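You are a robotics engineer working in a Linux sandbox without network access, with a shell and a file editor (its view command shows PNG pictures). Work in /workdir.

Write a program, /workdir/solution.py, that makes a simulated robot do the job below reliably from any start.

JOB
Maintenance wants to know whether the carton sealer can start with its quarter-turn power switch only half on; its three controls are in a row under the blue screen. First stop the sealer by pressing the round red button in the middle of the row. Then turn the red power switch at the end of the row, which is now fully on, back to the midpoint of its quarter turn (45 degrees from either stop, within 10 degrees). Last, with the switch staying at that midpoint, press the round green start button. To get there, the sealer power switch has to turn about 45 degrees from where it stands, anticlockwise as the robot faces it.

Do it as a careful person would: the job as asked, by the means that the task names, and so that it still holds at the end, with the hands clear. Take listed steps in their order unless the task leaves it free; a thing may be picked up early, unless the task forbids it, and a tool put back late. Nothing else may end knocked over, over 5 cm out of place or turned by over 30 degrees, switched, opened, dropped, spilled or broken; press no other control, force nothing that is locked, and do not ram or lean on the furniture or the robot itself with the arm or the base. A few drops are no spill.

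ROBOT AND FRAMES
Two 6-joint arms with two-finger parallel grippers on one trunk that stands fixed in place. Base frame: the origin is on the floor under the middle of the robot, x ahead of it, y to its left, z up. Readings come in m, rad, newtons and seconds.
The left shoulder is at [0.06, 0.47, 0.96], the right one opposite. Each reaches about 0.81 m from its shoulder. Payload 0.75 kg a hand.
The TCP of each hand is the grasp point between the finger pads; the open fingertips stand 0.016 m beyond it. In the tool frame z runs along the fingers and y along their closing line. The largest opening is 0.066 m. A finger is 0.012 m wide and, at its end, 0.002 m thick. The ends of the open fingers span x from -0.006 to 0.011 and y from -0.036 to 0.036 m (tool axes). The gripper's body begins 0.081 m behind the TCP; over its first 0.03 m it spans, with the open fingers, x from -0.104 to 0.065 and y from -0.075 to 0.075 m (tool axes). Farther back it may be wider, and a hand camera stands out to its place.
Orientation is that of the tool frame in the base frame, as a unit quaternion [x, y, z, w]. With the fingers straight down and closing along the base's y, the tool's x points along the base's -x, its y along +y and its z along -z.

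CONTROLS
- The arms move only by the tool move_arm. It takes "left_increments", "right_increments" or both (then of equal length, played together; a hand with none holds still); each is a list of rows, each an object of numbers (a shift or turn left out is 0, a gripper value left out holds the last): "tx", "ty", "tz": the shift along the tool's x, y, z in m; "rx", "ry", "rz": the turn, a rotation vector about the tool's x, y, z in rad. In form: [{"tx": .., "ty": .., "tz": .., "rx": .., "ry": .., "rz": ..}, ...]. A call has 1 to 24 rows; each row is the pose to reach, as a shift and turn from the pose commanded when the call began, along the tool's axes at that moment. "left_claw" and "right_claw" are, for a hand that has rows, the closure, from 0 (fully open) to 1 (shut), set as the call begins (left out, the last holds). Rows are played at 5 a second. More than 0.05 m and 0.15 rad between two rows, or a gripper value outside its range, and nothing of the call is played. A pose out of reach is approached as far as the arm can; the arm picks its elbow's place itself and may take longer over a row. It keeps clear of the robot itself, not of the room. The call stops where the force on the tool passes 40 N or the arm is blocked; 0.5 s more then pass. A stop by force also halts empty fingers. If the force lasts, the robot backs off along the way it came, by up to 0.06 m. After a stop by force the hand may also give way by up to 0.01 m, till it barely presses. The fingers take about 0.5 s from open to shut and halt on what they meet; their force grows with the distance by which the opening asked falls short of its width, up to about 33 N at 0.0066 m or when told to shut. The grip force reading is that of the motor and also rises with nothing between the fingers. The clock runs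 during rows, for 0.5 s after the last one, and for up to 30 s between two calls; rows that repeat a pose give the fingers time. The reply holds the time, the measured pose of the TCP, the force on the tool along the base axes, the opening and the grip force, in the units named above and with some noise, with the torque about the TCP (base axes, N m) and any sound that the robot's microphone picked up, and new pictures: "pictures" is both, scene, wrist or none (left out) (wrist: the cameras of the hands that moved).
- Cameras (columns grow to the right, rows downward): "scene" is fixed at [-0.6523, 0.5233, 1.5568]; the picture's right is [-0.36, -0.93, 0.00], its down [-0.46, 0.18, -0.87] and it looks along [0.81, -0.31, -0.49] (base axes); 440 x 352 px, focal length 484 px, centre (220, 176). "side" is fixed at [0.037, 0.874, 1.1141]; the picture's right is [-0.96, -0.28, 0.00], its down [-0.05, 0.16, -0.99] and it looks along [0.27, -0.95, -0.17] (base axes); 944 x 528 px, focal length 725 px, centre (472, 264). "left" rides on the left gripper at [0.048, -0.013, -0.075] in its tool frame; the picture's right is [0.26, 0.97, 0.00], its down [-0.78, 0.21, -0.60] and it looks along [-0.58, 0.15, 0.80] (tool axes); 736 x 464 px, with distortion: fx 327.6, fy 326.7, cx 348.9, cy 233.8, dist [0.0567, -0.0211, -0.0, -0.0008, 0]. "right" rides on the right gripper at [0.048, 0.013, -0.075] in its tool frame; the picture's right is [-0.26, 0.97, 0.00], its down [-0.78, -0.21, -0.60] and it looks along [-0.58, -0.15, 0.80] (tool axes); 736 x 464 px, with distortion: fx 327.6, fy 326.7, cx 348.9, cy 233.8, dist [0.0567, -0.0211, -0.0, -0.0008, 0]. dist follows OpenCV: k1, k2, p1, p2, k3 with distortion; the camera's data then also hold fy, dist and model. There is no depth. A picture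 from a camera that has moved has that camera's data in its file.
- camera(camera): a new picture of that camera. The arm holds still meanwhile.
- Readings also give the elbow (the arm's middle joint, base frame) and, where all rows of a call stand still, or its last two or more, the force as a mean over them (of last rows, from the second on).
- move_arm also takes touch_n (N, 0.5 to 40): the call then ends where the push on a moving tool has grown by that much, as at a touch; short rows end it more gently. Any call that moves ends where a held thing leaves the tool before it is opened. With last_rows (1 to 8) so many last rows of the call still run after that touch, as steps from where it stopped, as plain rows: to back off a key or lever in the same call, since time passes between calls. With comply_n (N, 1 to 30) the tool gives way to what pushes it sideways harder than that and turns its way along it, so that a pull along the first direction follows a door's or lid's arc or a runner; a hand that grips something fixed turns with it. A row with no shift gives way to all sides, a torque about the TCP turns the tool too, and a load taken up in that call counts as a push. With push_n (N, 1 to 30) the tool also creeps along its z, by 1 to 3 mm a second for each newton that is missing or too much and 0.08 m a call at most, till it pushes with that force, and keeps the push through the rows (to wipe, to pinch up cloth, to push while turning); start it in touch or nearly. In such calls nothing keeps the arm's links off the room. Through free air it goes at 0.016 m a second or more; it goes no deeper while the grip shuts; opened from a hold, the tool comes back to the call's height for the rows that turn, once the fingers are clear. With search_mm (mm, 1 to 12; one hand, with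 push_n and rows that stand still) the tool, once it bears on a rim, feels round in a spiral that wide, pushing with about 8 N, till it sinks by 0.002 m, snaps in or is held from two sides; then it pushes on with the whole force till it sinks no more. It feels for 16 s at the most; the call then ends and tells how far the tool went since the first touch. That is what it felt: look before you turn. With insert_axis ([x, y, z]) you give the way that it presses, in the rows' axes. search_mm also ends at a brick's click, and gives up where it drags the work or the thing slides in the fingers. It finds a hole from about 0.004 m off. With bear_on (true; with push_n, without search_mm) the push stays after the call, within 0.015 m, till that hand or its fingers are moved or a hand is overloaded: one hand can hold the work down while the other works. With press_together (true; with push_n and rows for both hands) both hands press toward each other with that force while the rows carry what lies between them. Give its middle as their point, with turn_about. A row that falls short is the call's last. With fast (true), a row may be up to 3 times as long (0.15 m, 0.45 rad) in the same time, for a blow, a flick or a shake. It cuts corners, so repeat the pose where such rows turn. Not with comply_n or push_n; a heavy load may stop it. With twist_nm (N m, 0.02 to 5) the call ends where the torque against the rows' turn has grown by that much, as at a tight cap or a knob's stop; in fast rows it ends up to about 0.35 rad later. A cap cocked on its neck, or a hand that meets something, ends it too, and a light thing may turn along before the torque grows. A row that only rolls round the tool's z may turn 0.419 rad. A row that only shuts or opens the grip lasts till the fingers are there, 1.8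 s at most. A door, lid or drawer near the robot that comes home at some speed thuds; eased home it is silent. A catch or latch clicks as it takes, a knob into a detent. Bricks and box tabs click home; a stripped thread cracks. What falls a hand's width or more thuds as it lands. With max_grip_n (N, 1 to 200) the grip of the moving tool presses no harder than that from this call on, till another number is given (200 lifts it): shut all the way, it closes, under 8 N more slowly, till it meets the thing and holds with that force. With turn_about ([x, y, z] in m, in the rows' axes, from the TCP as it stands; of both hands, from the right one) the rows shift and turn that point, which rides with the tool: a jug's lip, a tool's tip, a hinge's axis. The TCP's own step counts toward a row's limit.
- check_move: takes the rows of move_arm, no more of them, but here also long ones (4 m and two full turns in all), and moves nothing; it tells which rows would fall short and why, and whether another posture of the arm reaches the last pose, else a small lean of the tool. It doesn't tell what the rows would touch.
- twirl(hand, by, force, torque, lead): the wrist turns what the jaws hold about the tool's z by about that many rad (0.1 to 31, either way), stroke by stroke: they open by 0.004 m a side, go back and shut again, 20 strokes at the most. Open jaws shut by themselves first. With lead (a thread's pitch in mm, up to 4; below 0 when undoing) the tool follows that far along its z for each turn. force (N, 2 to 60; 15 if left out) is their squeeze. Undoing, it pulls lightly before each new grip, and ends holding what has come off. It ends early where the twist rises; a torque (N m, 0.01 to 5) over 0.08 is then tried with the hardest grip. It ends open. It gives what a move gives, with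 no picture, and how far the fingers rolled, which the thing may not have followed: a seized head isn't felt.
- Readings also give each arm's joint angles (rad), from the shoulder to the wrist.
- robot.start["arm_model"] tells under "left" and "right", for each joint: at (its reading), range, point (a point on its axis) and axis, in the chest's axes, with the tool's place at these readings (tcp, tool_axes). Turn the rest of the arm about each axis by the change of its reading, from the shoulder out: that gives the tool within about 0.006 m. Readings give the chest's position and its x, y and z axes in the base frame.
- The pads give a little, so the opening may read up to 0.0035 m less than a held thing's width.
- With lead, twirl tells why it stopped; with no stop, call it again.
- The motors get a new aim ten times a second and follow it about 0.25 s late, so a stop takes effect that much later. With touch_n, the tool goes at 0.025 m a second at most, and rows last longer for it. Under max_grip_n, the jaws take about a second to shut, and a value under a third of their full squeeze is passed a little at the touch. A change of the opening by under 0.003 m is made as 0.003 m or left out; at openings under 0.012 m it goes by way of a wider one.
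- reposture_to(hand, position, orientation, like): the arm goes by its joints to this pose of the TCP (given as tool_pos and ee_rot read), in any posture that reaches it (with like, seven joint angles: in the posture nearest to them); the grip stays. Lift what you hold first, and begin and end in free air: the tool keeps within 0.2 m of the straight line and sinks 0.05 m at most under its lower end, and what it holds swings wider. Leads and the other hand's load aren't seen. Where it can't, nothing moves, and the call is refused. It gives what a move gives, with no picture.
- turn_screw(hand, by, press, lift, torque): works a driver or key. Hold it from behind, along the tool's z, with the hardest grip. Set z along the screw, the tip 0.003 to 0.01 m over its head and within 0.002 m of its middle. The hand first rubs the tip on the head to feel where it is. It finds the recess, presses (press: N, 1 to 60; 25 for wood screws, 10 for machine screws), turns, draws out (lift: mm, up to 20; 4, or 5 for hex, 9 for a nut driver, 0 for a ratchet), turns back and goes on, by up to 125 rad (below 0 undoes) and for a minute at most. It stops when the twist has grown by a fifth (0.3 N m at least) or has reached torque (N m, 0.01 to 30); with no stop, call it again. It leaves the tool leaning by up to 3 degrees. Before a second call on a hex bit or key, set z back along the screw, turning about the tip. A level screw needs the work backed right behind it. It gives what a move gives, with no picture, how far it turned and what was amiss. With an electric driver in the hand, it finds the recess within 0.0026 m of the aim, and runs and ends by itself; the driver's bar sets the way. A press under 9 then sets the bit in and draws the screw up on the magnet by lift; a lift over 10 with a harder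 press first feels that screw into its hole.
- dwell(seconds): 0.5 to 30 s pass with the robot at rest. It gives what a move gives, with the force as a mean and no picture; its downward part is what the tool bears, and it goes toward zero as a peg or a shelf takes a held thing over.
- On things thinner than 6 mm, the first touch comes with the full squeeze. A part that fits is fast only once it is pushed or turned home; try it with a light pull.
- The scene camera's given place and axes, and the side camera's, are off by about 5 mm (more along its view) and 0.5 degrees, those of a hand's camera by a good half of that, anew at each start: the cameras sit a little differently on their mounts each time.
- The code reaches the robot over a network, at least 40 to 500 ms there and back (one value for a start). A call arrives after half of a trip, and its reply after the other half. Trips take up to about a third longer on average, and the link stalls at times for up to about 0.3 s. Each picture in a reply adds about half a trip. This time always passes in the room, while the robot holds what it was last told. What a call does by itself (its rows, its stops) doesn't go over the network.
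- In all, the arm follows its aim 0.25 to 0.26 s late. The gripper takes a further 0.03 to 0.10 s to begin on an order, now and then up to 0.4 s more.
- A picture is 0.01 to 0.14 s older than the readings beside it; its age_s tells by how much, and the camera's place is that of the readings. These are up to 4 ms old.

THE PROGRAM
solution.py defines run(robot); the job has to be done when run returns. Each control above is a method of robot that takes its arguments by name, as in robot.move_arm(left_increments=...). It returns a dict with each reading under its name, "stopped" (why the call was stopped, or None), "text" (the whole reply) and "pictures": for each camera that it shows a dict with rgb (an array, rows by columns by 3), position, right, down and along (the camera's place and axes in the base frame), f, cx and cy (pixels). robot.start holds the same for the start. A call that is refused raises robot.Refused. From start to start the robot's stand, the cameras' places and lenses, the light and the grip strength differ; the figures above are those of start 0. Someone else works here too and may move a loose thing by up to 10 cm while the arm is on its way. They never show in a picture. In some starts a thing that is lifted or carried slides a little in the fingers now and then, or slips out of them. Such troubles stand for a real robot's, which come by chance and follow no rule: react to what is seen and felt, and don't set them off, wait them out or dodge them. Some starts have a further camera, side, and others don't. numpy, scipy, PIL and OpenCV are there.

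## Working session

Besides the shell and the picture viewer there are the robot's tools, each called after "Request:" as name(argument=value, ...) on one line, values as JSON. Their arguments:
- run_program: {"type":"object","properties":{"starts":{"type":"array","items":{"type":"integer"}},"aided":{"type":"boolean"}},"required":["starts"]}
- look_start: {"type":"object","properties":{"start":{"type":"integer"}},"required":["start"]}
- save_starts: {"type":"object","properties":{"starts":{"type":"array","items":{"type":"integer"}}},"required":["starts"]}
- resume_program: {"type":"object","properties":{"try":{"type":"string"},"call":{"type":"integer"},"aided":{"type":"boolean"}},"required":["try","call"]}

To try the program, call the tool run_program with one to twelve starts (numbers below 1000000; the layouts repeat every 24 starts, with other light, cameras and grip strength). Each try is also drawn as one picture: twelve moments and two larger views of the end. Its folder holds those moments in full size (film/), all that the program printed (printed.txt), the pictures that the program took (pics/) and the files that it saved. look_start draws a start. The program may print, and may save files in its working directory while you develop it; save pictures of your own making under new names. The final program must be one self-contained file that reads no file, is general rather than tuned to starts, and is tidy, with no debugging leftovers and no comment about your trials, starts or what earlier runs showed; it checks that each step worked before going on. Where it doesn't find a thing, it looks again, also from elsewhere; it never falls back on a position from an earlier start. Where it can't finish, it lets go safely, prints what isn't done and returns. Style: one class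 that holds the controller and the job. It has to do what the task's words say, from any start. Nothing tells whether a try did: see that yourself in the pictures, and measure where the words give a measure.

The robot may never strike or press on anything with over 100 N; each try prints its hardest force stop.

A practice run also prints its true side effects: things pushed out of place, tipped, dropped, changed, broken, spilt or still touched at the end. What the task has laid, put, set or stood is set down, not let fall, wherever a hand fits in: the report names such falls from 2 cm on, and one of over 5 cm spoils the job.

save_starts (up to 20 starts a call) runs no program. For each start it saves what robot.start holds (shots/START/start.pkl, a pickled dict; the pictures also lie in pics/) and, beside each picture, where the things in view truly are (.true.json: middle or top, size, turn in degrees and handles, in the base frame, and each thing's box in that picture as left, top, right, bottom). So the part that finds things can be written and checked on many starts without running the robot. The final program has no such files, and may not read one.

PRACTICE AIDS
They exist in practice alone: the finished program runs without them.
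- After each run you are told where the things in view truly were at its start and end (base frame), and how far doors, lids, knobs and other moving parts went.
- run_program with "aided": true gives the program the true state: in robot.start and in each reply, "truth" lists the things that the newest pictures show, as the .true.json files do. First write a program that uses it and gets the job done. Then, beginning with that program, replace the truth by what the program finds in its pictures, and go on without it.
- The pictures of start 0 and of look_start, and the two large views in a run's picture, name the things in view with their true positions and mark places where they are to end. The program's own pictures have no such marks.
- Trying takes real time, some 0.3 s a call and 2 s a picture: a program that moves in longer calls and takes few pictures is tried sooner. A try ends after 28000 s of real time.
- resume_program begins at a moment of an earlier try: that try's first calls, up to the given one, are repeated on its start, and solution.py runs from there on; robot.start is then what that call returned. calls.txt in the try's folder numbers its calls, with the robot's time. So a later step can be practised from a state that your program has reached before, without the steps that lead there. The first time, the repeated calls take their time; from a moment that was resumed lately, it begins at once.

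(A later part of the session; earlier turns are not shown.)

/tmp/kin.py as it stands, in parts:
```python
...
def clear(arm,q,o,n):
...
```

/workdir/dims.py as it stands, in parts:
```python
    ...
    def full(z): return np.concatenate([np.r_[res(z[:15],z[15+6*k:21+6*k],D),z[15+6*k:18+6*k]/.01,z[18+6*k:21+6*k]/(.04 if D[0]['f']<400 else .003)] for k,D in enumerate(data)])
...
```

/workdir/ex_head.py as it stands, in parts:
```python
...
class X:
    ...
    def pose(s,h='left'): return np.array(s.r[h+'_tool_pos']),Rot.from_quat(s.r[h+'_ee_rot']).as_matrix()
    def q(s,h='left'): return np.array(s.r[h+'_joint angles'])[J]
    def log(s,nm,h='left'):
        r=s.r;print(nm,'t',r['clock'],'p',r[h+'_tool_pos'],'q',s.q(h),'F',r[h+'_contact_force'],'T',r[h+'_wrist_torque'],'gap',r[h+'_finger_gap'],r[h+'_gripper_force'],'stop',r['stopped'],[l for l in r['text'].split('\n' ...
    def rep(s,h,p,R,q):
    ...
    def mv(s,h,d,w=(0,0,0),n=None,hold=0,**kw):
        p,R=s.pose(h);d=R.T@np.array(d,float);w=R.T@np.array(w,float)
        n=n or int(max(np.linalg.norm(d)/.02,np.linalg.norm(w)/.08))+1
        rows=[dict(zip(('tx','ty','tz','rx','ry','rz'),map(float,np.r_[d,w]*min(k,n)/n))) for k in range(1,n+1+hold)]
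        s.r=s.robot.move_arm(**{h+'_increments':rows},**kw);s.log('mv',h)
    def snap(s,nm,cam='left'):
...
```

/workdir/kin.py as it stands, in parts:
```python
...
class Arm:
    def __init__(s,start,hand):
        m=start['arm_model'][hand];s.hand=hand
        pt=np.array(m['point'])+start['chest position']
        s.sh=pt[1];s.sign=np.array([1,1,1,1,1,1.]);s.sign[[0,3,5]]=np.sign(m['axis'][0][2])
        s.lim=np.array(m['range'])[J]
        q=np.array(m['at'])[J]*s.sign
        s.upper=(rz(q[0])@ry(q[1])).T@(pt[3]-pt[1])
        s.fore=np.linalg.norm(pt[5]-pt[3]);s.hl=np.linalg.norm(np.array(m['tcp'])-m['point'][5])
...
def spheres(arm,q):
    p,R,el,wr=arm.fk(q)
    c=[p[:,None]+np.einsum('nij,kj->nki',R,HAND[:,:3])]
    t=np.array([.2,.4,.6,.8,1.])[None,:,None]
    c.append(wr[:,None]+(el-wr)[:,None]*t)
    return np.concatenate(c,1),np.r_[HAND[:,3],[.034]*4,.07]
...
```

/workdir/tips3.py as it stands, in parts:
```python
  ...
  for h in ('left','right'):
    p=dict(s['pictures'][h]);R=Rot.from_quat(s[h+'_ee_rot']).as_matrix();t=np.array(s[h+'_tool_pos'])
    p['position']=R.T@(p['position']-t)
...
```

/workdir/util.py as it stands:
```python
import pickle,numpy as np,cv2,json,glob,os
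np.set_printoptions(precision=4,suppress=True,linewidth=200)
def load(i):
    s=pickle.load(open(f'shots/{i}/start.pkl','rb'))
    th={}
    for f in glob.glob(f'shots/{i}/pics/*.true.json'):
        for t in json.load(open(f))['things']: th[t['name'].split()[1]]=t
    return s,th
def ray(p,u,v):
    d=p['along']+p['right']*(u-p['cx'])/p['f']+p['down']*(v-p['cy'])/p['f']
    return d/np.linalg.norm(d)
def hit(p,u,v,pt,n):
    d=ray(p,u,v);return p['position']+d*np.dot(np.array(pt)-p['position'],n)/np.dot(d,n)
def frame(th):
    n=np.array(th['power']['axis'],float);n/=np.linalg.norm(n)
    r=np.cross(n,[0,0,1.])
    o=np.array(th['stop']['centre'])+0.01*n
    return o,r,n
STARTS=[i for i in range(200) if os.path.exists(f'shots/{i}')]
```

```bash
cd /workdir; cat > sealer.py <<'E'
"""Stop the carton sealer, set its power switch half on, and press START.

The fixed cameras find the control panel. From then on the working hand is steered by its own
camera, which fits a model of the panel to the coloured outlines that it sees.

Poses are 4 x 4 matrices. The panel's frame has its origin on the panel's face under the stop
button, x to the right as one faces it, y up and z out of the face. The switch's angle is that of
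its white pointer, anticlockwise from x.
"""
import itertools

import cv2
import numpy as np
from numpy.linalg import inv, norm
from scipy.optimize import least_squares
from scipy.spatial.transform import Rotation

X, Y, Z = np.eye(3)
HANDS = ("left", "right")
JOINTS = [0, 1, 3, 4, 5, 6]         # the readings' third joint is a fixed one

# The panel, in its own frame (m).
PLACE = {"start": -0.103, "stop": 0.0, "switch": 0.107}
RADIUS = {"start": 0.0157, "stop": 0.0173, "switch": 0.0197}
COLOUR = {"start": "green", "stop": "red", "switch": "red", "pointer": "red", "screen": "blue"}
BUTTON_TOP, DISC_TOP, BAR_TOP, BAR_HALF_WIDTH = 0.016, 0.0075, 0.028, 0.005
POINTER = ((0.004, 0.0185), (-0.0013, 0.0013), (BAR_TOP,))
SCREEN = ((-0.172, 0.128), (0.0967, 0.2656), (0.011,))
HOUSING = ((-0.235, -0.06, -0.6), (0.18, 0.315, 0.012))
CONTROL_ROW = ((-0.125, -0.02, 0.0), (0.13, 0.02, BAR_TOP))

# The robot: boxes in the base frame, and balls (x, y, z, radius) in the tool frame.
DECK = ((-0.23, -0.6, 0.78), (0.18, 0.6, 0.833))
MAST = ((-0.23, -0.04, 0.8), (-0.15, 0.04, 1.7))
FINGER_BALLS = [(0.003, y, z, r) for y in (-0.036, 0.036) for z, r in ((0.008, 0.01), (-0.015, 0.018))]
HAND_BALLS = np.array(
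    FINGER_BALLS
    + [(0, y, -0.045, 0.026) for y in (-0.035, 0.035)]
    + [(0, y, -0.08, 0.026) for y in (-0.058, -0.03, 0, 0.03, 0.058)]
    + [(0.048, 0, -0.075, 0.025), (-0.09, 0, -0.115, 0.031), (-0.05, 0, -0.125, 0.024)]
    + [(0, 0, z, 0.034) for z in (-0.12, -0.16, -0.2)])
TIP_OUTLINE = np.array([(-0.0044, 0.033, 0), (-0.0017, 0.033, 0.016), (0.0087, 0.033, 0.016),
                        (0.0087, 0.0347, 0.016), (0.0124, 0.04, 0)])
TIP = np.array([0.003, 0, 0.016])   # middle of the shut fingers' end
PAD = np.array([0.003, 0, 0.007])   # the point between the pads that takes the switch

GRIP_HEIGHT = 0.019                 # of that point over the panel's face
STANDOFF = 0.055                    # back along the fingers, where work begins and ends
HALF_TURN = np.radians(45)
TURN_TOLERANCE = np.radians(5)


class Failed(Exception):
    """A step could not be done."""


def unit(v):
    return v / norm(v, axis=-1, keepdims=True)


def turn(axis, angle):
    """Rotation matrix about an axis; a stack of them for an array of angles."""
    return Rotation.from_rotvec(np.multiply.outer(angle, axis)).as_matrix()


def pose(position=(0, 0, 0), axes=np.eye(3)):
    matrix = np.eye(4)
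    matrix[:3, :3], matrix[:3, 3] = axes, position
    return matrix


def moved(frame, points):
    return points @ frame[:3, :3].T + frame[:3, 3]


def rotvec(axes):
    return Rotation.from_matrix(axes).as_rotvec()


def about_switch(angle):
    """The motion, in the panel's frame, of a thing that turns with the switch."""
    return pose(X * PLACE["switch"], turn(Z, angle)) @ pose(-X * PLACE["switch"])


def box_distance(points, box):
    low, high = np.array(box)
    outside = np.maximum(low - points, points - high)
    return norm(np.maximum(outside, 0), axis=-1) + np.minimum(outside.max(-1), 0)


def corners(spans):
    return np.array(list(itertools.product(*spans)))


def panel_parts(angle):
    """The coloured parts of the panel, each a list of convex solids given by their corners."""
    def cylinder(name, low, high):
        around = np.linspace(0, 2 * np.pi, 24, endpoint=False)
        ring = RADIUS[name] * np.c_[np.cos(around), np.sin(around), 0 * around] + X * PLACE[name]
        return np.vstack([ring + Z * low, ring + Z * high])

    knob = pose(X * PLACE["switch"], turn(Z, angle))
    bar = ((-RADIUS["switch"], RADIUS["switch"]), (-BAR_HALF_WIDTH, BAR_HALF_WIDTH), (DISC_TOP, BAR_TOP))
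    return {"start": [cylinder("start", 0.003, BUTTON_TOP)],
            "stop": [cylinder("stop", 0.003, BUTTON_TOP)],
            "switch": [cylinder("switch", 0, DISC_TOP), moved(knob, corners(bar))],
            "pointer": [moved(knob, corners(POINTER))],
            "screen": [corners(SCREEN)]}


def camera_pose(picture):
    axes = np.stack([picture["right"], picture["down"], picture["along"]], 1)
    return pose(picture["position"], Rotation.from_matrix(axes).as_matrix())


def lens(picture):
    f = picture["f"]
    matrix = np.array([[f, 0, picture["cx"]], [0, picture.get("fy", f), picture["cy"]], [0, 0, 1]])
    return matrix, np.asarray(picture.get("dist", np.zeros(5)), float)


def to_pixels(picture, points):
    """Where points given in the camera's frame show in the picture."""
    return cv2.projectPoints(points, np.zeros(3), np.zeros(3), *lens(picture))[0][:, 0]


def to_flat(picture, pixels):
    """Pixels as an ideal lens would have them, counted from the picture's centre."""
    if not len(pixels):
        return np.zeros((0, 2))
    pixels = np.asarray(pixels, float).reshape(-1, 1, 2)
    return cv2.undistortPoints(pixels, *lens(picture))[:, 0] * picture["f"]


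def colour_masks(picture):
    """The red, green and screen-blue areas of a picture, with its colour cast taken out."""
    image = cv2.GaussianBlur(picture["rgb"].astype(np.float32), (0, 0), 0.6)
    sample = image[::4, ::4].reshape(-1, 3)
    pale = sample[(sample.min(1) > 0.7 * sample.max(1)) & (sample.max(1) < 250)]
    if len(pale) > 100:
        white = np.median(pale[pale.min(1) >= np.percentile(pale.min(1), 50)], axis=0)
        image *= np.clip(white.mean() / white, 0.85, 1.18)
    r, g, b = image.transpose(2, 0, 1)
    blue = (b - r > 0.07 * (b + r)) & (b > g + 10) & (b > 110)
    if blue.any():
        blue &= b > 0.72 * np.percentile(b[blue], 70)
    masks = {"red": (r - g > 0.17 * (r + g)) & (r > 55) & (b > g - 0.1 * r),
             "green": (g - r > 0.055 * (r + g)) & (g > 80) & (g > 0.97 * b),
             "blue": blue}
    speck = np.ones((3, 3), np.uint8)
    return {name: cv2.morphologyEx(mask.astype(np.uint8), cv2.MORPH_OPEN, speck)
            for name, mask in masks.items()}


def mask_edges(picture, masks):
    """For each colour, the points on the rim of its areas, about two to three pixels apart."""
    edges = {}
    for name, mask in masks.items():
        rows, columns = np.nonzero(mask[:, 1:] != mask[:, :-1])
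        across = np.c_[columns + 0.5, rows]
        rows, columns = np.nonzero(mask[1:] != mask[:-1])
        edges[name] = to_flat(picture, np.vstack([across, np.c_[columns, rows + 0.5]])[::2])
    return edges


def outline_gaps(edges, f, view, angle):
    """For each part, how far (px) the edge points of its colour lie outside its outline.

    `view` is the panel's pose in the camera's frame.
    """
    def gap(points, solid):
        solid = moved(view, solid)
        flat = f * solid[:, :2] / np.maximum(solid[:, 2:], 0.01)
        hull = flat[cv2.convexHull(flat.astype(np.float32), returnPoints=False)[:, 0]]
        sides = unit(np.roll(hull, -1, 0) - hull)
        normals = np.c_[sides[:, 1], -sides[:, 0]]
        return (points @ normals.T - (normals * hull).sum(1)).max(1)

    return {name: np.min([gap(edges[COLOUR[name]], solid) for solid in solids], axis=0)
            for name, solids in panel_parts(angle).items()}


def fit_panel(edges, f, view, angle, spread, gates):
    """Refine the panel's pose in the camera's frame, and the switch's angle, on the edge points.

    `spread` tells how far each of the seven values may be off; `gates` are the shrinking
    distances (px) within which a point is taken to belong to an outline.
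    """
    def shifted(x):
        return view @ pose(x[:3], Rotation.from_rotvec(x[3:6]).as_matrix()), angle + x[6]

    def gaps(x):
        return outline_gaps(edges, f, *shifted(x))

    x, prior = np.zeros(7), np.diag(np.asarray(spread, float) ** -2)
    for gate in gates:
        here, nearby = gaps(x), [gaps(x + step) for step in 1e-5 * np.eye(7)]
        hessian, slope = prior.copy(), prior @ x
        for name, gap in here.items():
            if gate > {"screen": 20, "pointer": 3}.get(name, np.inf):
                continue
            weight = (np.clip(1 - (gap / gate) ** 2, 0, 1) / gate) ** 2
            jacobian = np.stack([(other[name] - gap) / 1e-5 for other in nearby], 1)
            hessian += jacobian.T @ (jacobian * weight[:, None])
            slope += jacobian.T @ (weight * gap)
        x -= np.linalg.solve(hessian, slope)
    return shifted(x)


def support(edges, f, view, angle):
    """For each part, roughly the share of its outline that edge points lie on."""
    shares = {}
    solids = panel_parts(angle)
    for name, gap in outline_gaps(edges, f, view, angle).items():
        points = moved(view, np.vstack(solids[name]))
        flat = f * points[:, :2] / np.maximum(points[:, 2:], 0.01)
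        length = cv2.arcLength(cv2.convexHull(flat.astype(np.float32)), True)
        shares[name] = min(1.0, np.sum(abs(gap) < 1.5) / (0.63 * length))
    return shares


def upright(position, out):
    """A panel's pose with the face upright and looking as nearly as may be along `out`."""
    out = unit(out * [1, 1, 0])
    return pose(position, np.stack([np.cross(Z, out), Z, out], 1))


def find_panel(picture):
    """The panel in a fixed camera's picture as (merit, pose in the base frame), or None.

    Any two blobs, taken for two controls of a level row, give a pose. Those that put the screen
    on blue are fitted, and the one with most of its outlines seen is kept.
    """
    masks, camera, f = colour_masks(picture), camera_pose(picture), picture["f"]
    rays = {}
    for colour in ("red", "green"):
        _, _, stats, centres = cv2.connectedComponentsWithStats(masks[colour])
        areas = stats[1:, cv2.CC_STAT_AREA]
        order = [k for k in np.argsort(-areas) if areas[k] < (0.15 * f) ** 2][:25]
        flat = to_flat(picture, centres[1:][order])
        directions = unit(np.c_[flat / f, np.ones(len(flat))]) @ camera[:3, :3].T
        rays[colour] = list(zip(directions, np.sqrt(areas[order] / np.pi) / f))

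    on_screen = corners([np.linspace(*span, 9)[1:-1] for span in SCREEN[:2]] + [SCREEN[2]])
    guesses = []
    for first, second in itertools.combinations(PLACE, 2):
        for (a, size_a), (b, size_b) in itertools.product(rays[COLOUR[first]], rays[COLOUR[second]]):
            if a is b or a[2] * b[2] <= 0:
                continue
            along = b * a[2] / b[2] - a
            distance = (PLACE[second] - PLACE[first]) / norm(along)
            if not all(0.007 < size * distance < 0.03 for size in (size_a, size_b)):
                continue
            panel = upright(camera[:3, 3] + a * distance, np.cross(along, Z))
            panel = panel @ pose((-PLACE[first], 0, -0.012))
            points = moved(inv(camera) @ panel, on_screen)
            if points[:, 2].min() < 0.05 or moved(inv(panel), camera[:3, 3])[2] < 0:
                continue
            pixels = np.round(to_pixels(picture, points)).astype(int)
            pixels = pixels[np.all((pixels >= 0) & (pixels < masks["blue"].shape[::-1]), axis=1)]
            guesses.append((masks["blue"][pixels[:, 1], pixels[:, 0]].sum(), panel))

    edges, found = mask_edges(picture, masks), []
    for blue, panel in sorted(guesses, key=lambda guess: -guess[0])[:6]:
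        if blue < 5:
            break
        view, _ = fit_panel(edges, f, inv(camera) @ panel, 0, (0.05,) * 3 + (0.01, 0.2, 0.01, 1e-3),
                            (12, 12, 8, 8, 5, 5, 3, 3, 2))
        seen = support(edges, f, view, 0)
        controls = sorted(seen[name] for name in PLACE)
        if controls[1] > 0.4 and seen["screen"] > 0.2:
            panel = camera @ view
            found.append((sum(controls) + 3 * seen["screen"], upright(panel[:3, 3], panel[:3, 2])))
    return max(found, key=lambda entry: entry[0], default=None)


def find_fingertips(picture, mount):
    """Correct the hand camera's pose in the tool frame by where it sees the open fingertips."""
    brightness = np.log(cv2.GaussianBlur(picture["rgb"].max(2).astype(np.float32), (0, 0), 0.8) + 10)
    reach, tips, seen = 35, [], []
    window = (2 * reach + 1,) * 2
    for side in (-1, 1):
        outline = TIP_OUTLINE * [1, side, 1]
        pixels = to_pixels(picture, moved(inv(mount), outline))
        contrast = []
        for a, b, count in zip(pixels, pixels[1:], (12, 14, 3, 16)):
            outward = 1.2 * side * unit(np.array([b[1] - a[1], a[0] - b[0]]))
            for point in np.linspace(a, b, count, endpoint=False):
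                outer, inner = (cv2.getRectSubPix(brightness, window, tuple(point + way * outward))
                                for way in (1, -1))
                contrast.append(np.tanh((outer - inner) / 0.5))
        score = np.mean(contrast, axis=0)
        if score.max() < 0.3:
            return None
        row, column = np.unravel_index(score.argmax(), score.shape)
        tips.append(outline[2])
        seen.append(pixels[2] + (column - reach, row - reach))

    def misfit(shift):
        return (to_pixels(picture, moved(inv(pose(shift) @ mount), np.array(tips))) - seen).ravel()

    best = least_squares(lambda shift: np.r_[misfit(shift), shift / 0.004], np.zeros(3), x_scale=0.01).x
    return pose(best) @ mount if abs(misfit(best)).max() < 3 and norm(best) < 0.014 else None


class SealerJob:
    """The controller of both arms, and the job."""

    def __init__(self, robot):
        self.robot = robot
        self.state = robot.start
        self.arms = {hand: self.read_arm(hand) for hand in HANDS}
        self.random = np.random.default_rng(0)
        self.panel = None               # its pose in the base frame
        self.hand = None                # the working hand
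        self.work = {}                  # for each control, the tool's pose on it in the panel's frame
        self.wrist = None               # the sign of the wrist's bend in those poses
        self.given_mount = None         # the hand camera in the tool frame, as told
        self.mount = None               # and as checked on the fingertips
        self.offset = np.zeros(3)       # from the tool's place as read to its true place
        self.skew = np.eye(3)           # likewise for its axes
        self.angle = 0.0                # of the switch, as last seen
        self.goal = None                # the switch's angle at the midpoint
        self.near_panel = False

    # Arm model

    def read_arm(self, hand):
        model = self.robot.start["arm_model"][hand]
        points = np.array(model["point"])
        sense = np.ones(6)
        sense[[0, 3, 5]] = np.sign(model["axis"][0][2])
        q = np.array(model["at"])[JOINTS] * sense
        return {"shoulder": points[1] + self.robot.start["chest position"], "sense": sense,
                "upper": (turn(Z, q[0]) @ turn(Y, q[1])).T @ (points[3] - points[1]),
                "fore": norm(points[5] - points[3]), "hand": norm(model["tcp"] - points[5]),
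                "range": np.array(model["range"])[JOINTS]}

    def joints(self, hand):
        return np.array(self.state[hand + "_joint angles"])[JOINTS]

    def forward(self, hand, q):
        """TCP, tool axes, wrist and elbow for rows of joint angles."""
        arm = self.arms[hand]
        q = np.atleast_2d(q) * arm["sense"]
        upper = turn(Z, q[:, 0]) @ turn(Y, q[:, 1])
        fore = upper @ turn(Y, q[:, 2])
        axes = fore @ turn(Z, q[:, 3]) @ turn(Y, q[:, 4]) @ turn(Z, q[:, 5])
        elbow = arm["shoulder"] + upper @ arm["upper"]
        wrist = elbow + fore[:, :, 2] * arm["fore"]
        return wrist + axes[:, :, 2] * arm["hand"], axes, wrist, elbow

    def inverse(self, hand, poses, bend):
        """Joint angles, elbow up and the wrist bent to this side, for a stack of poses, or None."""
        arm = self.arms[hand]
        wrist = poses[:, :3, 3] - poses[:, :3, 2] * arm["hand"] - arm["shoulder"]
        span, upper, fore = norm(wrist, axis=1), norm(arm["upper"]), arm["fore"]
        if span.max() >= upper + fore or span.min() <= abs(upper - fore):
            return None
        crook = np.arctan2(arm["upper"][0], arm["upper"][2])
        waist = np.arctan2(wrist[:, 1], wrist[:, 0])
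        shoulder = (np.arccos(wrist[:, 2] / span) - crook
                    - np.arccos((upper ** 2 + span ** 2 - fore ** 2) / (2 * upper * span)))
        elbow = np.pi + crook - np.arccos((upper ** 2 + fore ** 2 - span ** 2) / (2 * upper * fore))
        rest = (turn(Z, waist) @ turn(Y, shoulder + elbow)).transpose(0, 2, 1) @ poses[:, :3, :3]
        return arm["sense"] * np.c_[waist, shoulder, elbow,
                                    np.arctan2(bend * rest[:, 1, 2], bend * rest[:, 0, 2]),
                                    bend * np.arccos(np.clip(rest[:, 2, 2], -1, 1)),
                                    np.arctan2(bend * rest[:, 2, 1], -bend * rest[:, 2, 0])]

    def balls(self, hand, q):
        """Centres and radii of balls that cover the hand, the forearm and the upper arm."""
        tcp, axes, wrist, elbow = self.forward(hand, q)
        shoulder = self.arms[hand]["shoulder"]
        links = [wrist + share * (elbow - wrist) for share in (0.2, 0.4, 0.6, 0.8)]
        links += [elbow] + [elbow + share * (shoulder - elbow) for share in (0.35, 0.65)]
        on_hand = tcp[:, None] + np.einsum("nij,kj->nki", axes, HAND_BALLS[:, :3])
        radii = np.r_[HAND_BALLS[:, 3], [0.034] * 4, 0.07, 0.045, 0.035]
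        return np.concatenate([on_hand, np.stack(links, 1)], 1), radii

    def joint_room(self, hand, q):
        limits = self.arms[hand]["range"]
        return np.minimum(q - limits[:, 0], limits[:, 1] - q).min(-1)

    def clearance(self, hand, q, touching=False):
        """For rows of joint angles, the room left to the panel and to the arm's own stand.

        With `touching`, the fingers are meant to be on a control and don't count.
        """
        centres, radii = self.balls(hand, q)
        local = moved(inv(self.panel), centres + (self.offset if hand == self.hand else 0))
        to_panel = np.minimum(box_distance(local, HOUSING), box_distance(local, CONTROL_ROW)) - radii
        to_stand = np.minimum(box_distance(centres, DECK), box_distance(centres, MAST)) - radii
        count, shoulder = len(HAND_BALLS), self.arms[hand]["shoulder"]
        own = [(shoulder, 0.045), (shoulder - 0.085 * Z, 0.068),
               (centres[:, -2:-1], radii[-2]), (centres[:, -1:], radii[-1])]
        to_self = [norm(centres[:, :count] - centre, axis=2) - radii[:count] - size for centre, size in own]
        first = len(FINGER_BALLS) if touching else 0
        return np.min([to_panel[:, first:].min(1), to_stand.min(1), np.min(to_self, axis=(0, 2))], axis=0)

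    def distance_to(self, hand, q, other, other_q):
        """For rows of joint angles, the room left to the other arm in any of its postures."""
        centres, radii = self.balls(hand, q)
        theirs, sizes = self.balls(other, other_q)
        theirs, sizes = theirs.reshape(-1, 3), np.tile(sizes, len(theirs))
        nearest = np.full(len(centres), np.inf)
        for centre, size in zip(theirs, sizes):
            nearest = np.minimum(nearest, (norm(centres - centre, axis=2) - radii - size).min(1))
        return nearest

    def depth_behind(self, hand, q):
        """How far the arm reaches behind the plane of the panel's face, where the machine is."""
        centres, radii = self.balls(hand, q)
        return np.maximum(radii - moved(inv(self.panel), centres)[:, :, 2], 0).max(1)

    # Planning

    @staticmethod
    def other(hand):
        return HANDS[1 - HANDS.index(hand)]

    @staticmethod
    def tool_on(control, pitch, yaw):
        """The tool on a control, in the panel's frame, with level jaws and its camera below."""
        axes = turn(Y, yaw) @ turn(X, -pitch) @ np.stack([-Y, -X, -Z], 1)
        point, height = (PAD, GRIP_HEIGHT) if control == "switch" else (TIP, BUTTON_TOP)
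        return pose(np.array([PLACE[control], 0, height]) - axes @ point, axes)

    @staticmethod
    def stroke(control, tool):
        """The poses that the tool goes through at a control, in the panel's frame."""
        back = pose(-Z * STANDOFF)
        if control != "switch":
            return np.array([tool @ back, tool, pose(-0.005 * Z) @ tool])
        turned = [about_switch(share * HALF_TURN) @ tool for share in (0, 0.5, 1.1)]
        return np.array([tool @ back, *turned, turned[-1] @ back])

    def best_tilt(self, hand, bend, control):
        """The roomiest, squarest way to hold the tool at a control, as (merit, pose), or None."""
        options = []
        yaws = (0,) if control == "switch" else range(-30, 31, 10)
        for pitch, yaw in itertools.product(range(10, 36, 5), yaws):
            tool = self.tool_on(control, np.radians(pitch), np.radians(yaw))
            q = self.inverse(hand, self.panel @ self.stroke(control, tool), bend)
            if q is None or abs(np.diff(q, axis=0)).max() > 1.5:
                continue
            room = self.clearance(hand, q, touching=True).min()
            play = min(self.joint_room(hand, q).min(), abs(q[:, 4]).min() - 0.15)
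            if room > 0.005 and play > 0.08:
                tilt = 0.02 * abs(pitch - 20) + 0.012 * abs(yaw)
                options.append((60 * min(room, 0.03) + 3 * min(play, 0.35) - tilt, tool))
        return max(options, key=lambda option: option[0], default=None)

    def plan_work(self):
        """Choose the hand, its wrist's side and its tilt at each control."""
        plans = []
        for hand, bend in itertools.product(HANDS, (-1, 1)):
            tilts = {control: self.best_tilt(hand, bend, control) for control in PLACE}
            if all(tilts.values()):
                reach = norm(self.panel[:3, 3] - self.arms[hand]["shoulder"])
                merit = sum(tilt[0] for tilt in tilts.values()) - 10 * reach - 0.2 * bend
                plans.append((merit, hand, bend, {control: tilt[1] for control, tilt in tilts.items()}))
        if not plans:
            raise Failed("neither hand reaches all three controls")
        _, self.hand, self.wrist, self.work = max(plans, key=lambda plan: plan[0])

    def route(self, hand, goal):
        """Joint angles from the present posture to `goal`, by two waypoints that keep the arm clear."""
        start, other = self.joints(hand), self.other(hand)
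        shares = (np.arange(10)[:, None] + 1) / 10

        def sample(waypoints):
            ends = np.concatenate([np.broadcast_to(start, (len(waypoints), 1, 6)), waypoints,
                                   np.broadcast_to(goal, (len(waypoints), 1, 6))], 1)
            legs = np.diff(ends, axis=1)
            q = (ends[:, :-1, None] + shares * legs[:, :, None]).reshape(-1, 6)
            return q, np.repeat(norm(legs * (1.5, 1.5, 1.2, 0.6, 0.8, 0.5), axis=2), len(shares), axis=1)

        def room(q):
            return np.minimum(self.clearance(hand, q), self.distance_to(hand, q, other, self.joints(other)))

        at_start, at_goal = room(np.array([start, goal]))
        least = min(at_start, at_goal, 0.02) - 0.003

        def cost(waypoints):
            q, lengths = sample(waypoints)
            spare = room(q)
            tight = (np.maximum(1 - spare / 0.06, 0) ** 2 * 8 + self.depth_behind(hand, q) * 30)
            barred = np.maximum(least - spare, 0) * 2000 + np.maximum(0.03 - self.joint_room(hand, q), 0) * 200
            return (lengths * (1 + tight.reshape(lengths.shape)) + barred.reshape(lengths.shape)).mean(1)

        straight = start + np.array([[1 / 3], [2 / 3]]) * (goal - start)
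        for boldness in (0.25, 0.5, 0.8):
            best, spread = straight, np.full((2, 6), boldness * min(1, abs(goal - start).max()))
            centre = best
            for _ in range(14):
                tries = np.concatenate([[best], centre + spread * self.random.normal(size=(70, 2, 6))])
                elite = tries[np.argsort(cost(tries))[:10]]
                best, centre, spread = elite[0], elite.mean(0), 0.5 * spread + 0.5 * elite.std(0)
            q = sample(best[None])[0]
            if room(q).min() >= least - 0.002 and self.joint_room(hand, q).min() > 0:
                return np.vstack([start, best, goal])
        raise Failed(f"no clear way for the {hand} arm")

    # Moving

    def tool_read(self, hand):
        return pose(self.state[hand + "_tool_pos"], Rotation.from_quat(self.state[hand + "_ee_rot"]).as_matrix())

    def tool_now(self):
        """The working tool's true pose in the panel's frame."""
        read = self.tool_read(self.hand)
        return inv(self.panel) @ pose(read[:3, 3] + self.offset, self.skew @ read[:3, :3])

    def as_read(self, tool):
        """What the readings will be with the working tool truly at this pose in the panel's frame."""
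        true = self.panel @ tool
        return pose(true[:3, 3] - self.offset, self.skew.T @ true[:3, :3])

    def swing(self, hand, goal):
        """Go by the joints to a posture, in short legs along a clear route."""
        for _ in range(3):
            waypoints = self.route(hand, goal)
            try:
                for a, b in zip(waypoints, waypoints[1:]):
                    for q in np.linspace(a, b, int(abs(b - a).max() / 0.6) + 2)[1:]:
                        tcp, axes, _, _ = self.forward(hand, q)
                        self.state = self.robot.reposture_to(
                            hand=hand, position=tcp[0].tolist(), like=np.insert(q, 2, 0).tolist(),
                            orientation=Rotation.from_matrix(axes[0]).as_quat().tolist())
                        if self.state["stopped"]:
                            raise self.robot.Refused(self.state["stopped"])
            except self.robot.Refused as reason:
                print(f"The {hand} arm takes another way: {reason}")
                continue
            if abs(self.joints(hand) - goal).max() < 0.2:
                return
        raise Failed(f"the {hand} arm can't get into its posture")

    def shift(self, hand, step, speed=0.015, **options):
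        """Move in a line by `step`, a pose in the tool's frame, at `speed` m a row."""
        motion = np.r_[step[:3, 3], rotvec(step[:3, :3])]
        count = min(23, int(max(norm(motion[:3]) / speed, norm(motion[3:]) / 0.07)) + 1)
        rows = [dict(zip(("tx", "ty", "tz", "rx", "ry", "rz"), (motion * min(k / count, 1)).tolist()))
                for k in range(1, count + 2)]
        self.state = self.robot.move_arm(**{hand + "_increments": rows}, **options)

    def move_to(self, tool, speed=0.015):
        """Move the working tool in a line to a pose in the panel's frame."""
        self.shift(self.hand, inv(self.tool_read(self.hand)) @ self.as_read(tool), speed)

    def set_jaws(self, closure):
        self.state = self.robot.move_arm(**{self.hand + "_increments": [{"tz": 0.0}] * 3,
                                            self.hand + "_claw": closure})
        return self.state[self.hand + "_finger_gap"]

    def steer_to(self, tool, tolerance, speed=0.015):
        """Move, look and correct till the tool is truly at a pose; tell whether it got there."""
        for _ in range(7):
            self.move_to(tool, speed)
            if not self.look():
                return False
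            error = inv(self.tool_now()) @ tool
            if norm(error[:3, 3]) < tolerance and norm(rotvec(error[:3, :3])) < np.radians(2.5):
                return True
        return norm(error[:3, 3]) < 2 * tolerance

    def draw_back(self):
        """Take the fingers straight off the panel, and then back along themselves."""
        if self.near_panel:
            tool = self.tool_now()
            self.move_to(pose(0.02 * Z) @ tool, speed=0.007)
            self.move_to(pose(0.02 * Z) @ tool @ pose(-Z * (STANDOFF - 0.02)))
            self.near_panel = False

    # Seeing

    def picture(self, camera):
        return self.robot.camera(camera=camera)["pictures"][camera]

    def locate_panel(self):
        """Find the panel with the fixed cameras; lift the hands out of their view if need be."""
        pictures = {name: picture for name, picture in self.robot.start["pictures"].items() if name not in HANDS}
        for attempt in range(4):
            found = [entry for entry in map(find_panel, pictures.values()) if entry]
            if found:
                best = max(found, key=lambda entry: entry[0])[1]
                agreed = [panel for _, panel in found if norm(panel[:3, 3] - best[:3, 3]) < 0.04]
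                mean = np.mean(agreed, axis=0)
                self.panel = upright(mean[:3, 3], mean[:3, 2])
                return
            if attempt:
                for hand in HANDS:
                    self.shift(hand, pose(self.tool_read(hand)[:3, :3].T @ (0.07 * Z)), touch_n=15)
            pictures = {name: self.picture(name) for name in pictures}
        raise Failed("the control panel was not found")

    def look(self):
        """Learn from the hand camera where the tool truly is and how the switch stands.

        Returns how well each part was seen, or None where the panel wasn't made out.
        """
        picture = self.picture(self.hand)
        camera, f = camera_pose(picture), picture["f"]
        if self.given_mount is None:
            self.given_mount = inv(self.tool_read(self.hand)) @ camera
        if self.mount is None and self.state[self.hand + "_finger_gap"] > 0.064:
            self.mount = find_fingertips(picture, self.given_mount)
        mount = self.given_mount if self.mount is None else self.mount
        read = camera @ inv(self.given_mount)
        expected = inv(pose(read[:3, 3] + self.offset, self.skew @ read[:3, :3]) @ mount) @ self.panel

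        edges = mask_edges(picture, colour_masks(picture))
        loose = (0.015,) * 3 + (0.07,) * 3
        for gates in ((20, 20, 10, 10, 5), (90, 90, 90, 60, 40, 40, 20, 20, 10, 10, 5)):
            view, _ = fit_panel(edges, f, expected, self.angle, loose + (1e-3,), gates)
            angle = max(np.radians(np.arange(-20, 111, 3)), key=lambda angle: sum(
                np.sum(abs(gap) < 2.5) for gap in outline_gaps(
                    dict(edges, green=edges["green"][:0], blue=edges["blue"][:0]), f, view, angle).values()))
            view, angle = fit_panel(edges, f, view, angle, loose + (0.2,), (5, 3, 3, 2, 2))
            seen = support(edges, f, view, angle)
            controls = sorted(seen[name] for name in PLACE)
            if controls[2] > 0.55 and (controls[1] > 0.35 or seen["screen"] > 0.05):
                true = self.panel @ inv(mount @ view)
                self.offset, self.skew = true[:3, 3] - read[:3, 3], true[:3, :3] @ read[:3, :3].T
                if seen["pointer"] > 0.5:
                    self.angle = angle
                return seen
        return None

    def read_switch(self):
        """The switch's angle from a new picture, or None where its pointer doesn't show."""
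        seen = self.look()
        return self.angle if seen and seen["pointer"] > 0.5 else None

    # The job

    def park_idle_arm(self):
        """Take the other arm the shortest way out of the working arm's room."""
        idle = self.other(self.hand)
        strokes = [self.inverse(self.hand, self.panel @ self.stroke(control, tool), self.wrist)
                   for control, tool in self.work.items()]
        busy = np.vstack([stroke[[0, -1]] for stroke in strokes] + [self.joints(self.hand)])
        now = self.joints(idle)
        if self.distance_to(idle, now, self.hand, busy)[0] > 0.15:
            return
        q = now + self.random.normal(size=(3000, 6)) * (0.6, 0.6, 0.6, 0, 0.4, 0.6)
        q = q[(self.joint_room(idle, q) > 0.15) & (self.clearance(idle, q) > 0.07)]
        q = q[self.forward(idle, q)[0][:, 2] > self.panel[2, 3] + 0.1]
        if not len(q):
            raise Failed(f"no place for the {idle} arm")
        crowding = np.maximum(0.2 - self.distance_to(idle, q, self.hand, busy), 0)
        self.swing(idle, q[np.argmin(norm(q - now, axis=1) + 20 * crowding + 10 * self.depth_behind(idle, q))])

    def face(self, tool):
        """Bring the open hand to its standoff from a pose on a control, with the panel in view."""
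        standoff = tool @ pose(-Z * STANDOFF)
        wary = standoff if self.mount is not None else standoff @ pose(-0.02 * Z)
        q = self.inverse(self.hand, self.as_read(wary)[None], self.wrist)
        if q is None:
            raise Failed("the control is out of reach")
        self.swing(self.hand, q[0])
        for aside in ((0, 0, 0), (0, 0.02, 0.015), (0.03, 0.02, 0.015), (-0.03, 0.03, 0.02)):
            if any(aside):
                self.move_to(pose(aside) @ wary)
            if self.look() and self.steer_to(standoff, 0.004):
                return
        raise Failed("the hand's camera doesn't make out the panel")

    def push_button(self, tool):
        """Push in short steps till the button clicks and bottoms; tell whether it clicked."""
        force = self.hand + "_contact_force"
        self.move_to(pose(0.004 * Z) @ tool, speed=0.005)
        free, clicked = self.panel[:3, 2] @ self.state[force], False
        for _ in range(10):
            inward = self.tool_read(self.hand)[:3, :3].T @ -self.panel[:3, 2]
            self.shift(self.hand, pose(0.002 * inward))
            clicked |= "click" in self.state["text"]
            push = self.panel[:3, 2] @ self.state[force] - free
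            depth = BUTTON_TOP - moved(self.tool_now(), TIP)[2]
            if self.state["stopped"] or push > (10 if clicked else 22) or depth > 0.009:
                break
        return clicked

    def press(self, button):
        tool = self.work[button]
        for _ in range(3):
            self.face(tool)
            self.near_panel = True
            clicked = False
            if self.steer_to(pose(0.014 * Z) @ tool, 0.003):
                self.set_jaws(1.0)
                clicked = self.push_button(tool)
            self.draw_back()
            self.set_jaws(0.0)
            if clicked:
                print(f"The {button} button clicked.")
                return
        raise Failed(f"the {button} button did not click")

    def grip_switch(self):
        """Take the switch's bar by its two ends; tell whether it is held."""
        tool = about_switch(self.angle) @ self.work["switch"]
        self.near_panel = True
        if not (self.steer_to(tool @ pose(-0.028 * Z), 0.003) and self.steer_to(tool, 0.002, speed=0.007)):
            return False
        return abs(self.set_jaws(1.0) - 2 * RADIUS["switch"]) < 0.006

    def turn_held_switch(self):
        """Roll the hand about the switch's axis, in steps checked on the pointer."""
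        for _ in range(8):
            angle = self.read_switch()
            held = abs(self.state[self.hand + "_finger_gap"] - 2 * RADIUS["switch"]) < 0.006
            if angle is None or not held or self.state["stopped"] or abs(self.goal - angle) < np.radians(1.5):
                return
            step = np.clip(self.goal - angle, -np.radians(16), np.radians(16))
            self.move_to(about_switch(step) @ self.tool_now(), speed=0.005)

    def switch_is_half_on(self):
        """Look at the switch, free of the fingers, and tell whether it stands at the midpoint."""
        angle = self.read_switch()
        if angle is None:
            self.face(self.work["switch"])
            angle = self.read_switch()
        if angle is None:
            raise Failed("the switch's pointer can't be seen")
        print(f"The switch stands {np.degrees(angle - self.goal + HALF_TURN):.1f} degrees back from fully on.")
        return abs(angle - self.goal) < TURN_TOLERANCE

    def set_switch_half_on(self):
        self.face(self.work["switch"])
        fully_on = self.read_switch()
        if fully_on is None:
            raise Failed("the switch's pointer can't be seen")
        self.goal = fully_on + HALF_TURN
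        for _ in range(5):
            if self.grip_switch():
                self.turn_held_switch()
            self.set_jaws(0.0)
            self.draw_back()
            if self.switch_is_half_on():
                return
            self.face(about_switch(self.angle) @ self.work["switch"])
        raise Failed("the switch does not stay at its midpoint")

    def get_ready(self):
        self.locate_panel()
        self.plan_work()
        self.park_idle_arm()

    def stand_clear(self):
        """End with the hand well off the panel, where it has the switch in view."""
        self.face(self.work["switch"])
        self.move_to(self.work["switch"] @ pose(-Z * (STANDOFF + 0.04)))
        if not self.switch_is_half_on():
            raise Failed("the switch has left its midpoint")

    def let_go(self):
        if self.near_panel:
            if self.state[self.hand + "_finger_gap"] > 0.01:
                self.set_jaws(0.0)
            self.draw_back()

    def run(self):
        steps = [("find the panel and make room", self.get_ready),
                 ("press STOP", lambda: self.press("stop")),
                 ("turn the power switch to its midpoint", self.set_switch_half_on),
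                 ("press START", lambda: self.press("start")),
                 ("stand clear with the switch at its midpoint", self.stand_clear)]
        for index, (_, step) in enumerate(steps):
            try:
                step()
            except (Failed, self.robot.Refused) as reason:
                try:
                    self.let_go()
                except self.robot.Refused as refusal:
                    print(f"The hand could not draw back: {refusal}")
                print(f"Gave up: {reason}. Not done: " + "; ".join(name for name, _ in steps[index:]) + ".")
                return
        print("Done: sealer stopped, power switch half on, START pressed.")


def run(robot):
    SealerJob(robot).run()
E
cat > t_find.py <<'E'
from util import load,frame,STARTS
import sealer as S,numpy as np,time,sys
np.set_printoptions(precision=1,suppress=True,linewidth=200)
bad=0
for i in STARTS:
    if len(sys.argv)>1 and i<int(sys.argv[1]): continue
    s,th=load(i);o,r,n=frame(th);out=f'{i:3d} '
    for c in ('scene','side'):
        if c not in s['pictures']: out+='-- no side';continue
        t=time.time();e=S.find_panel(s['pictures'][c])
        if e is None: out+=f'{c} NONE'.ljust(52);continue
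        m,P=e;out+=f'{c} {m:.1f} {(P[:3,3]-o)*1000} {np.degrees(np.cross(-n,P[:3,2])[2]):.1f} {time.time()-t:.1f}s'.ljust(52)
    print(out)
E
python3 t_find.py
```

```text
  0 scene 4.3 [2.7 3.4 9.2] -1.4 0.1s                   side 4.5 [-0.6 -0.   5. ] -0.1 0.2s                 
  1 scene 5.0 [10.5 -4.5 -3.1] 1.1 0.1s                 side NONE                                           
  2 scene 4.2 [-2.2 -7.4 -5.3] -0.0 0.2s                side NONE                                           
  3 scene 4.1 [-3.1 -6.8 -5. ] -2.2 0.1s                side 5.0 [-6.9 -2.2 -1. ] -0.6 0.2s                 
  4 scene 3.9 [-5.1  4.4 -0.8] -0.9 0.1s                side 5.1 [ 2.2 -0.8  3.5] -0.1 0.2s                 
  5 scene 5.1 [-5.3 -4.7  5.9] -0.7 0.1s                side 4.0 [-0.7 -2.4 -0.2] -0.1 0.1s                 
  7 scene NONE                                          side 5.2 [ 0.7 -2.1  1.5] -0.2 0.2s                 
  8 scene 4.7 [4.1 4.2 9.7] 0.3 0.1s                    side NONE                                           
  9 scene 4.8 [-4.4 -0.7  5. ] 0.1 0.1s                 side 4.5 [-3.5  2.5  4. ] 0.1 0.2s                  
 10 scene 4.9 [-4.9  8.3  4.5] -0.6 0.1s                side 5.2 [2.  4.8 4.4] 0.0 0.2s                     
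 11 scene 5.0 [ 9.2  4.9 -1.3] -0.0 0.2s                side 3.6 [-1.3  0.8  6.6] -0.1 0.2s                 
 12 scene 3.8 [-18.5  -5.5   3.9] 2.4 0.1s              side 4.2 [-1.7 -8.1  0.4] -0.0 0.2s                 
 13 scene 5.0 [-8.3 -6.7  2.6] -0.1 0.1s                side 4.9 [0.6 1.1 5.1] 0.1 0.2s                     
 14 scene 4.1 [ 7.2 -3.9  3.1] -0.3 0.2s                side 4.9 [-0.2 -1.4 -1.9] -0.1 0.2s                 
 16 scene NONE                                          side NONE                                           
 17 scene 4.0 [ 1.1 -2.8 -1.5] -0.9 0.1s                side 4.4 [-1.6 -3.5  4.6] -0.3 0.2s                 
 18 scene 4.3 [-5.3 -8.3 13.6] -0.6 0.0s                side NONE                                           
 19 scene 5.1 [1.  9.8 1.9] -0.5 0.1s                   side NONE                                           
 20 scene 5.1 [2.  2.  7.4] -0.0 0.1s                   side 4.5 [-4.3  4.5  4.9] -0.0 0.2s                 
 21 scene NONE                                          side 5.4 [2.6 4.4 1. ] -0.6 0.2s                    
 22 scene 3.8 [-0.3  1.1  5.3] -0.5 0.1s                side 4.8 [-3.3  2.6  9.6] -0.2 0.2s                 
 23 scene 5.1 [-1.6 -2.5 -7.2] -0.0 0.2s                side 5.0 [-4.1  2.7  4.8] -0.6 0.2s                 
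 24 scene 3.7 [ 6.2 -3.2 -3.3] 1.3 0.1s                 side 4.5 [-2.9 -2.5  2.3] -0.3 0.1s                 
 25 scene 5.5 [-10.9   7.1   3. ] -0.5 0.1s             side 5.0 [2.2 0.1 6.3] -0.3 0.2s                    
 26 scene 5.0 [4.9 6.2 8.1] 0.3 0.1s                    side 4.2 [-1.2 -2.5  8.2] -1.1 0.2s                 
 27 scene 3.8 [-2.6 -2.   1.3] -0.2 0.1s                side 5.1 [-3.6 -4.7  5.9] -0.0 0.1s                 
 28 scene NONE                                          side NONE                                           
 29 scene 5.2 [-6.  -7.3  2.4] -0.1 0.1s                side NONE                                           
 30 scene 4.0 [-17.2  -0.   25.6] 1.3 0.2s              side 3.6 [  4.1 -11.3 -11. ] 0.1 0.2s               
 31 scene NONE                                          side NONE                                           
 32 scene 5.0 [-3.2  0.6  2.3] -0.5 0.1s                side 4.7 [-1.9  3.1  2.9] -0.2 0.2s                 
 33 scene 4.0 [-3.7 -1.5  1.7] -0.4 0.1s                side NONE                                           
 34 scene NONE                                          side 4.7 [-1.1 -1.1 -2. ] 0.0 0.2s                  
 35 scene 4.9 [ 1.3 12.9 10.2] -0.3 0.1s                side 4.7 [0.5 2.1 3.8] 0.2 0.2s                     
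 36 scene 4.3 [ 3.5 -5.   6.8] -1.0 0.1s                side 4.5 [-1.1  1.5 -1.9] -0.1 0.2s                 
 37 scene 4.5 [-12.2  23.7  45.1] -0.0 0.2s             side NONE                                           
 38 scene 4.4 [13.6  2.5  8.3] 0.3 0.1s                 side 4.5 [-6.  -6.3  1. ] -0.6 0.1s                 
 39 scene NONE                                          side 3.4 [ 0.  -4.2  0.1] -1.3 0.1s                 /workdir/sealer.py:264: RuntimeWarning: overflow encountered in scalar negative
  for blue, panel in sorted(guesses, key=lambda guess: -guess[0])[:6]:
```

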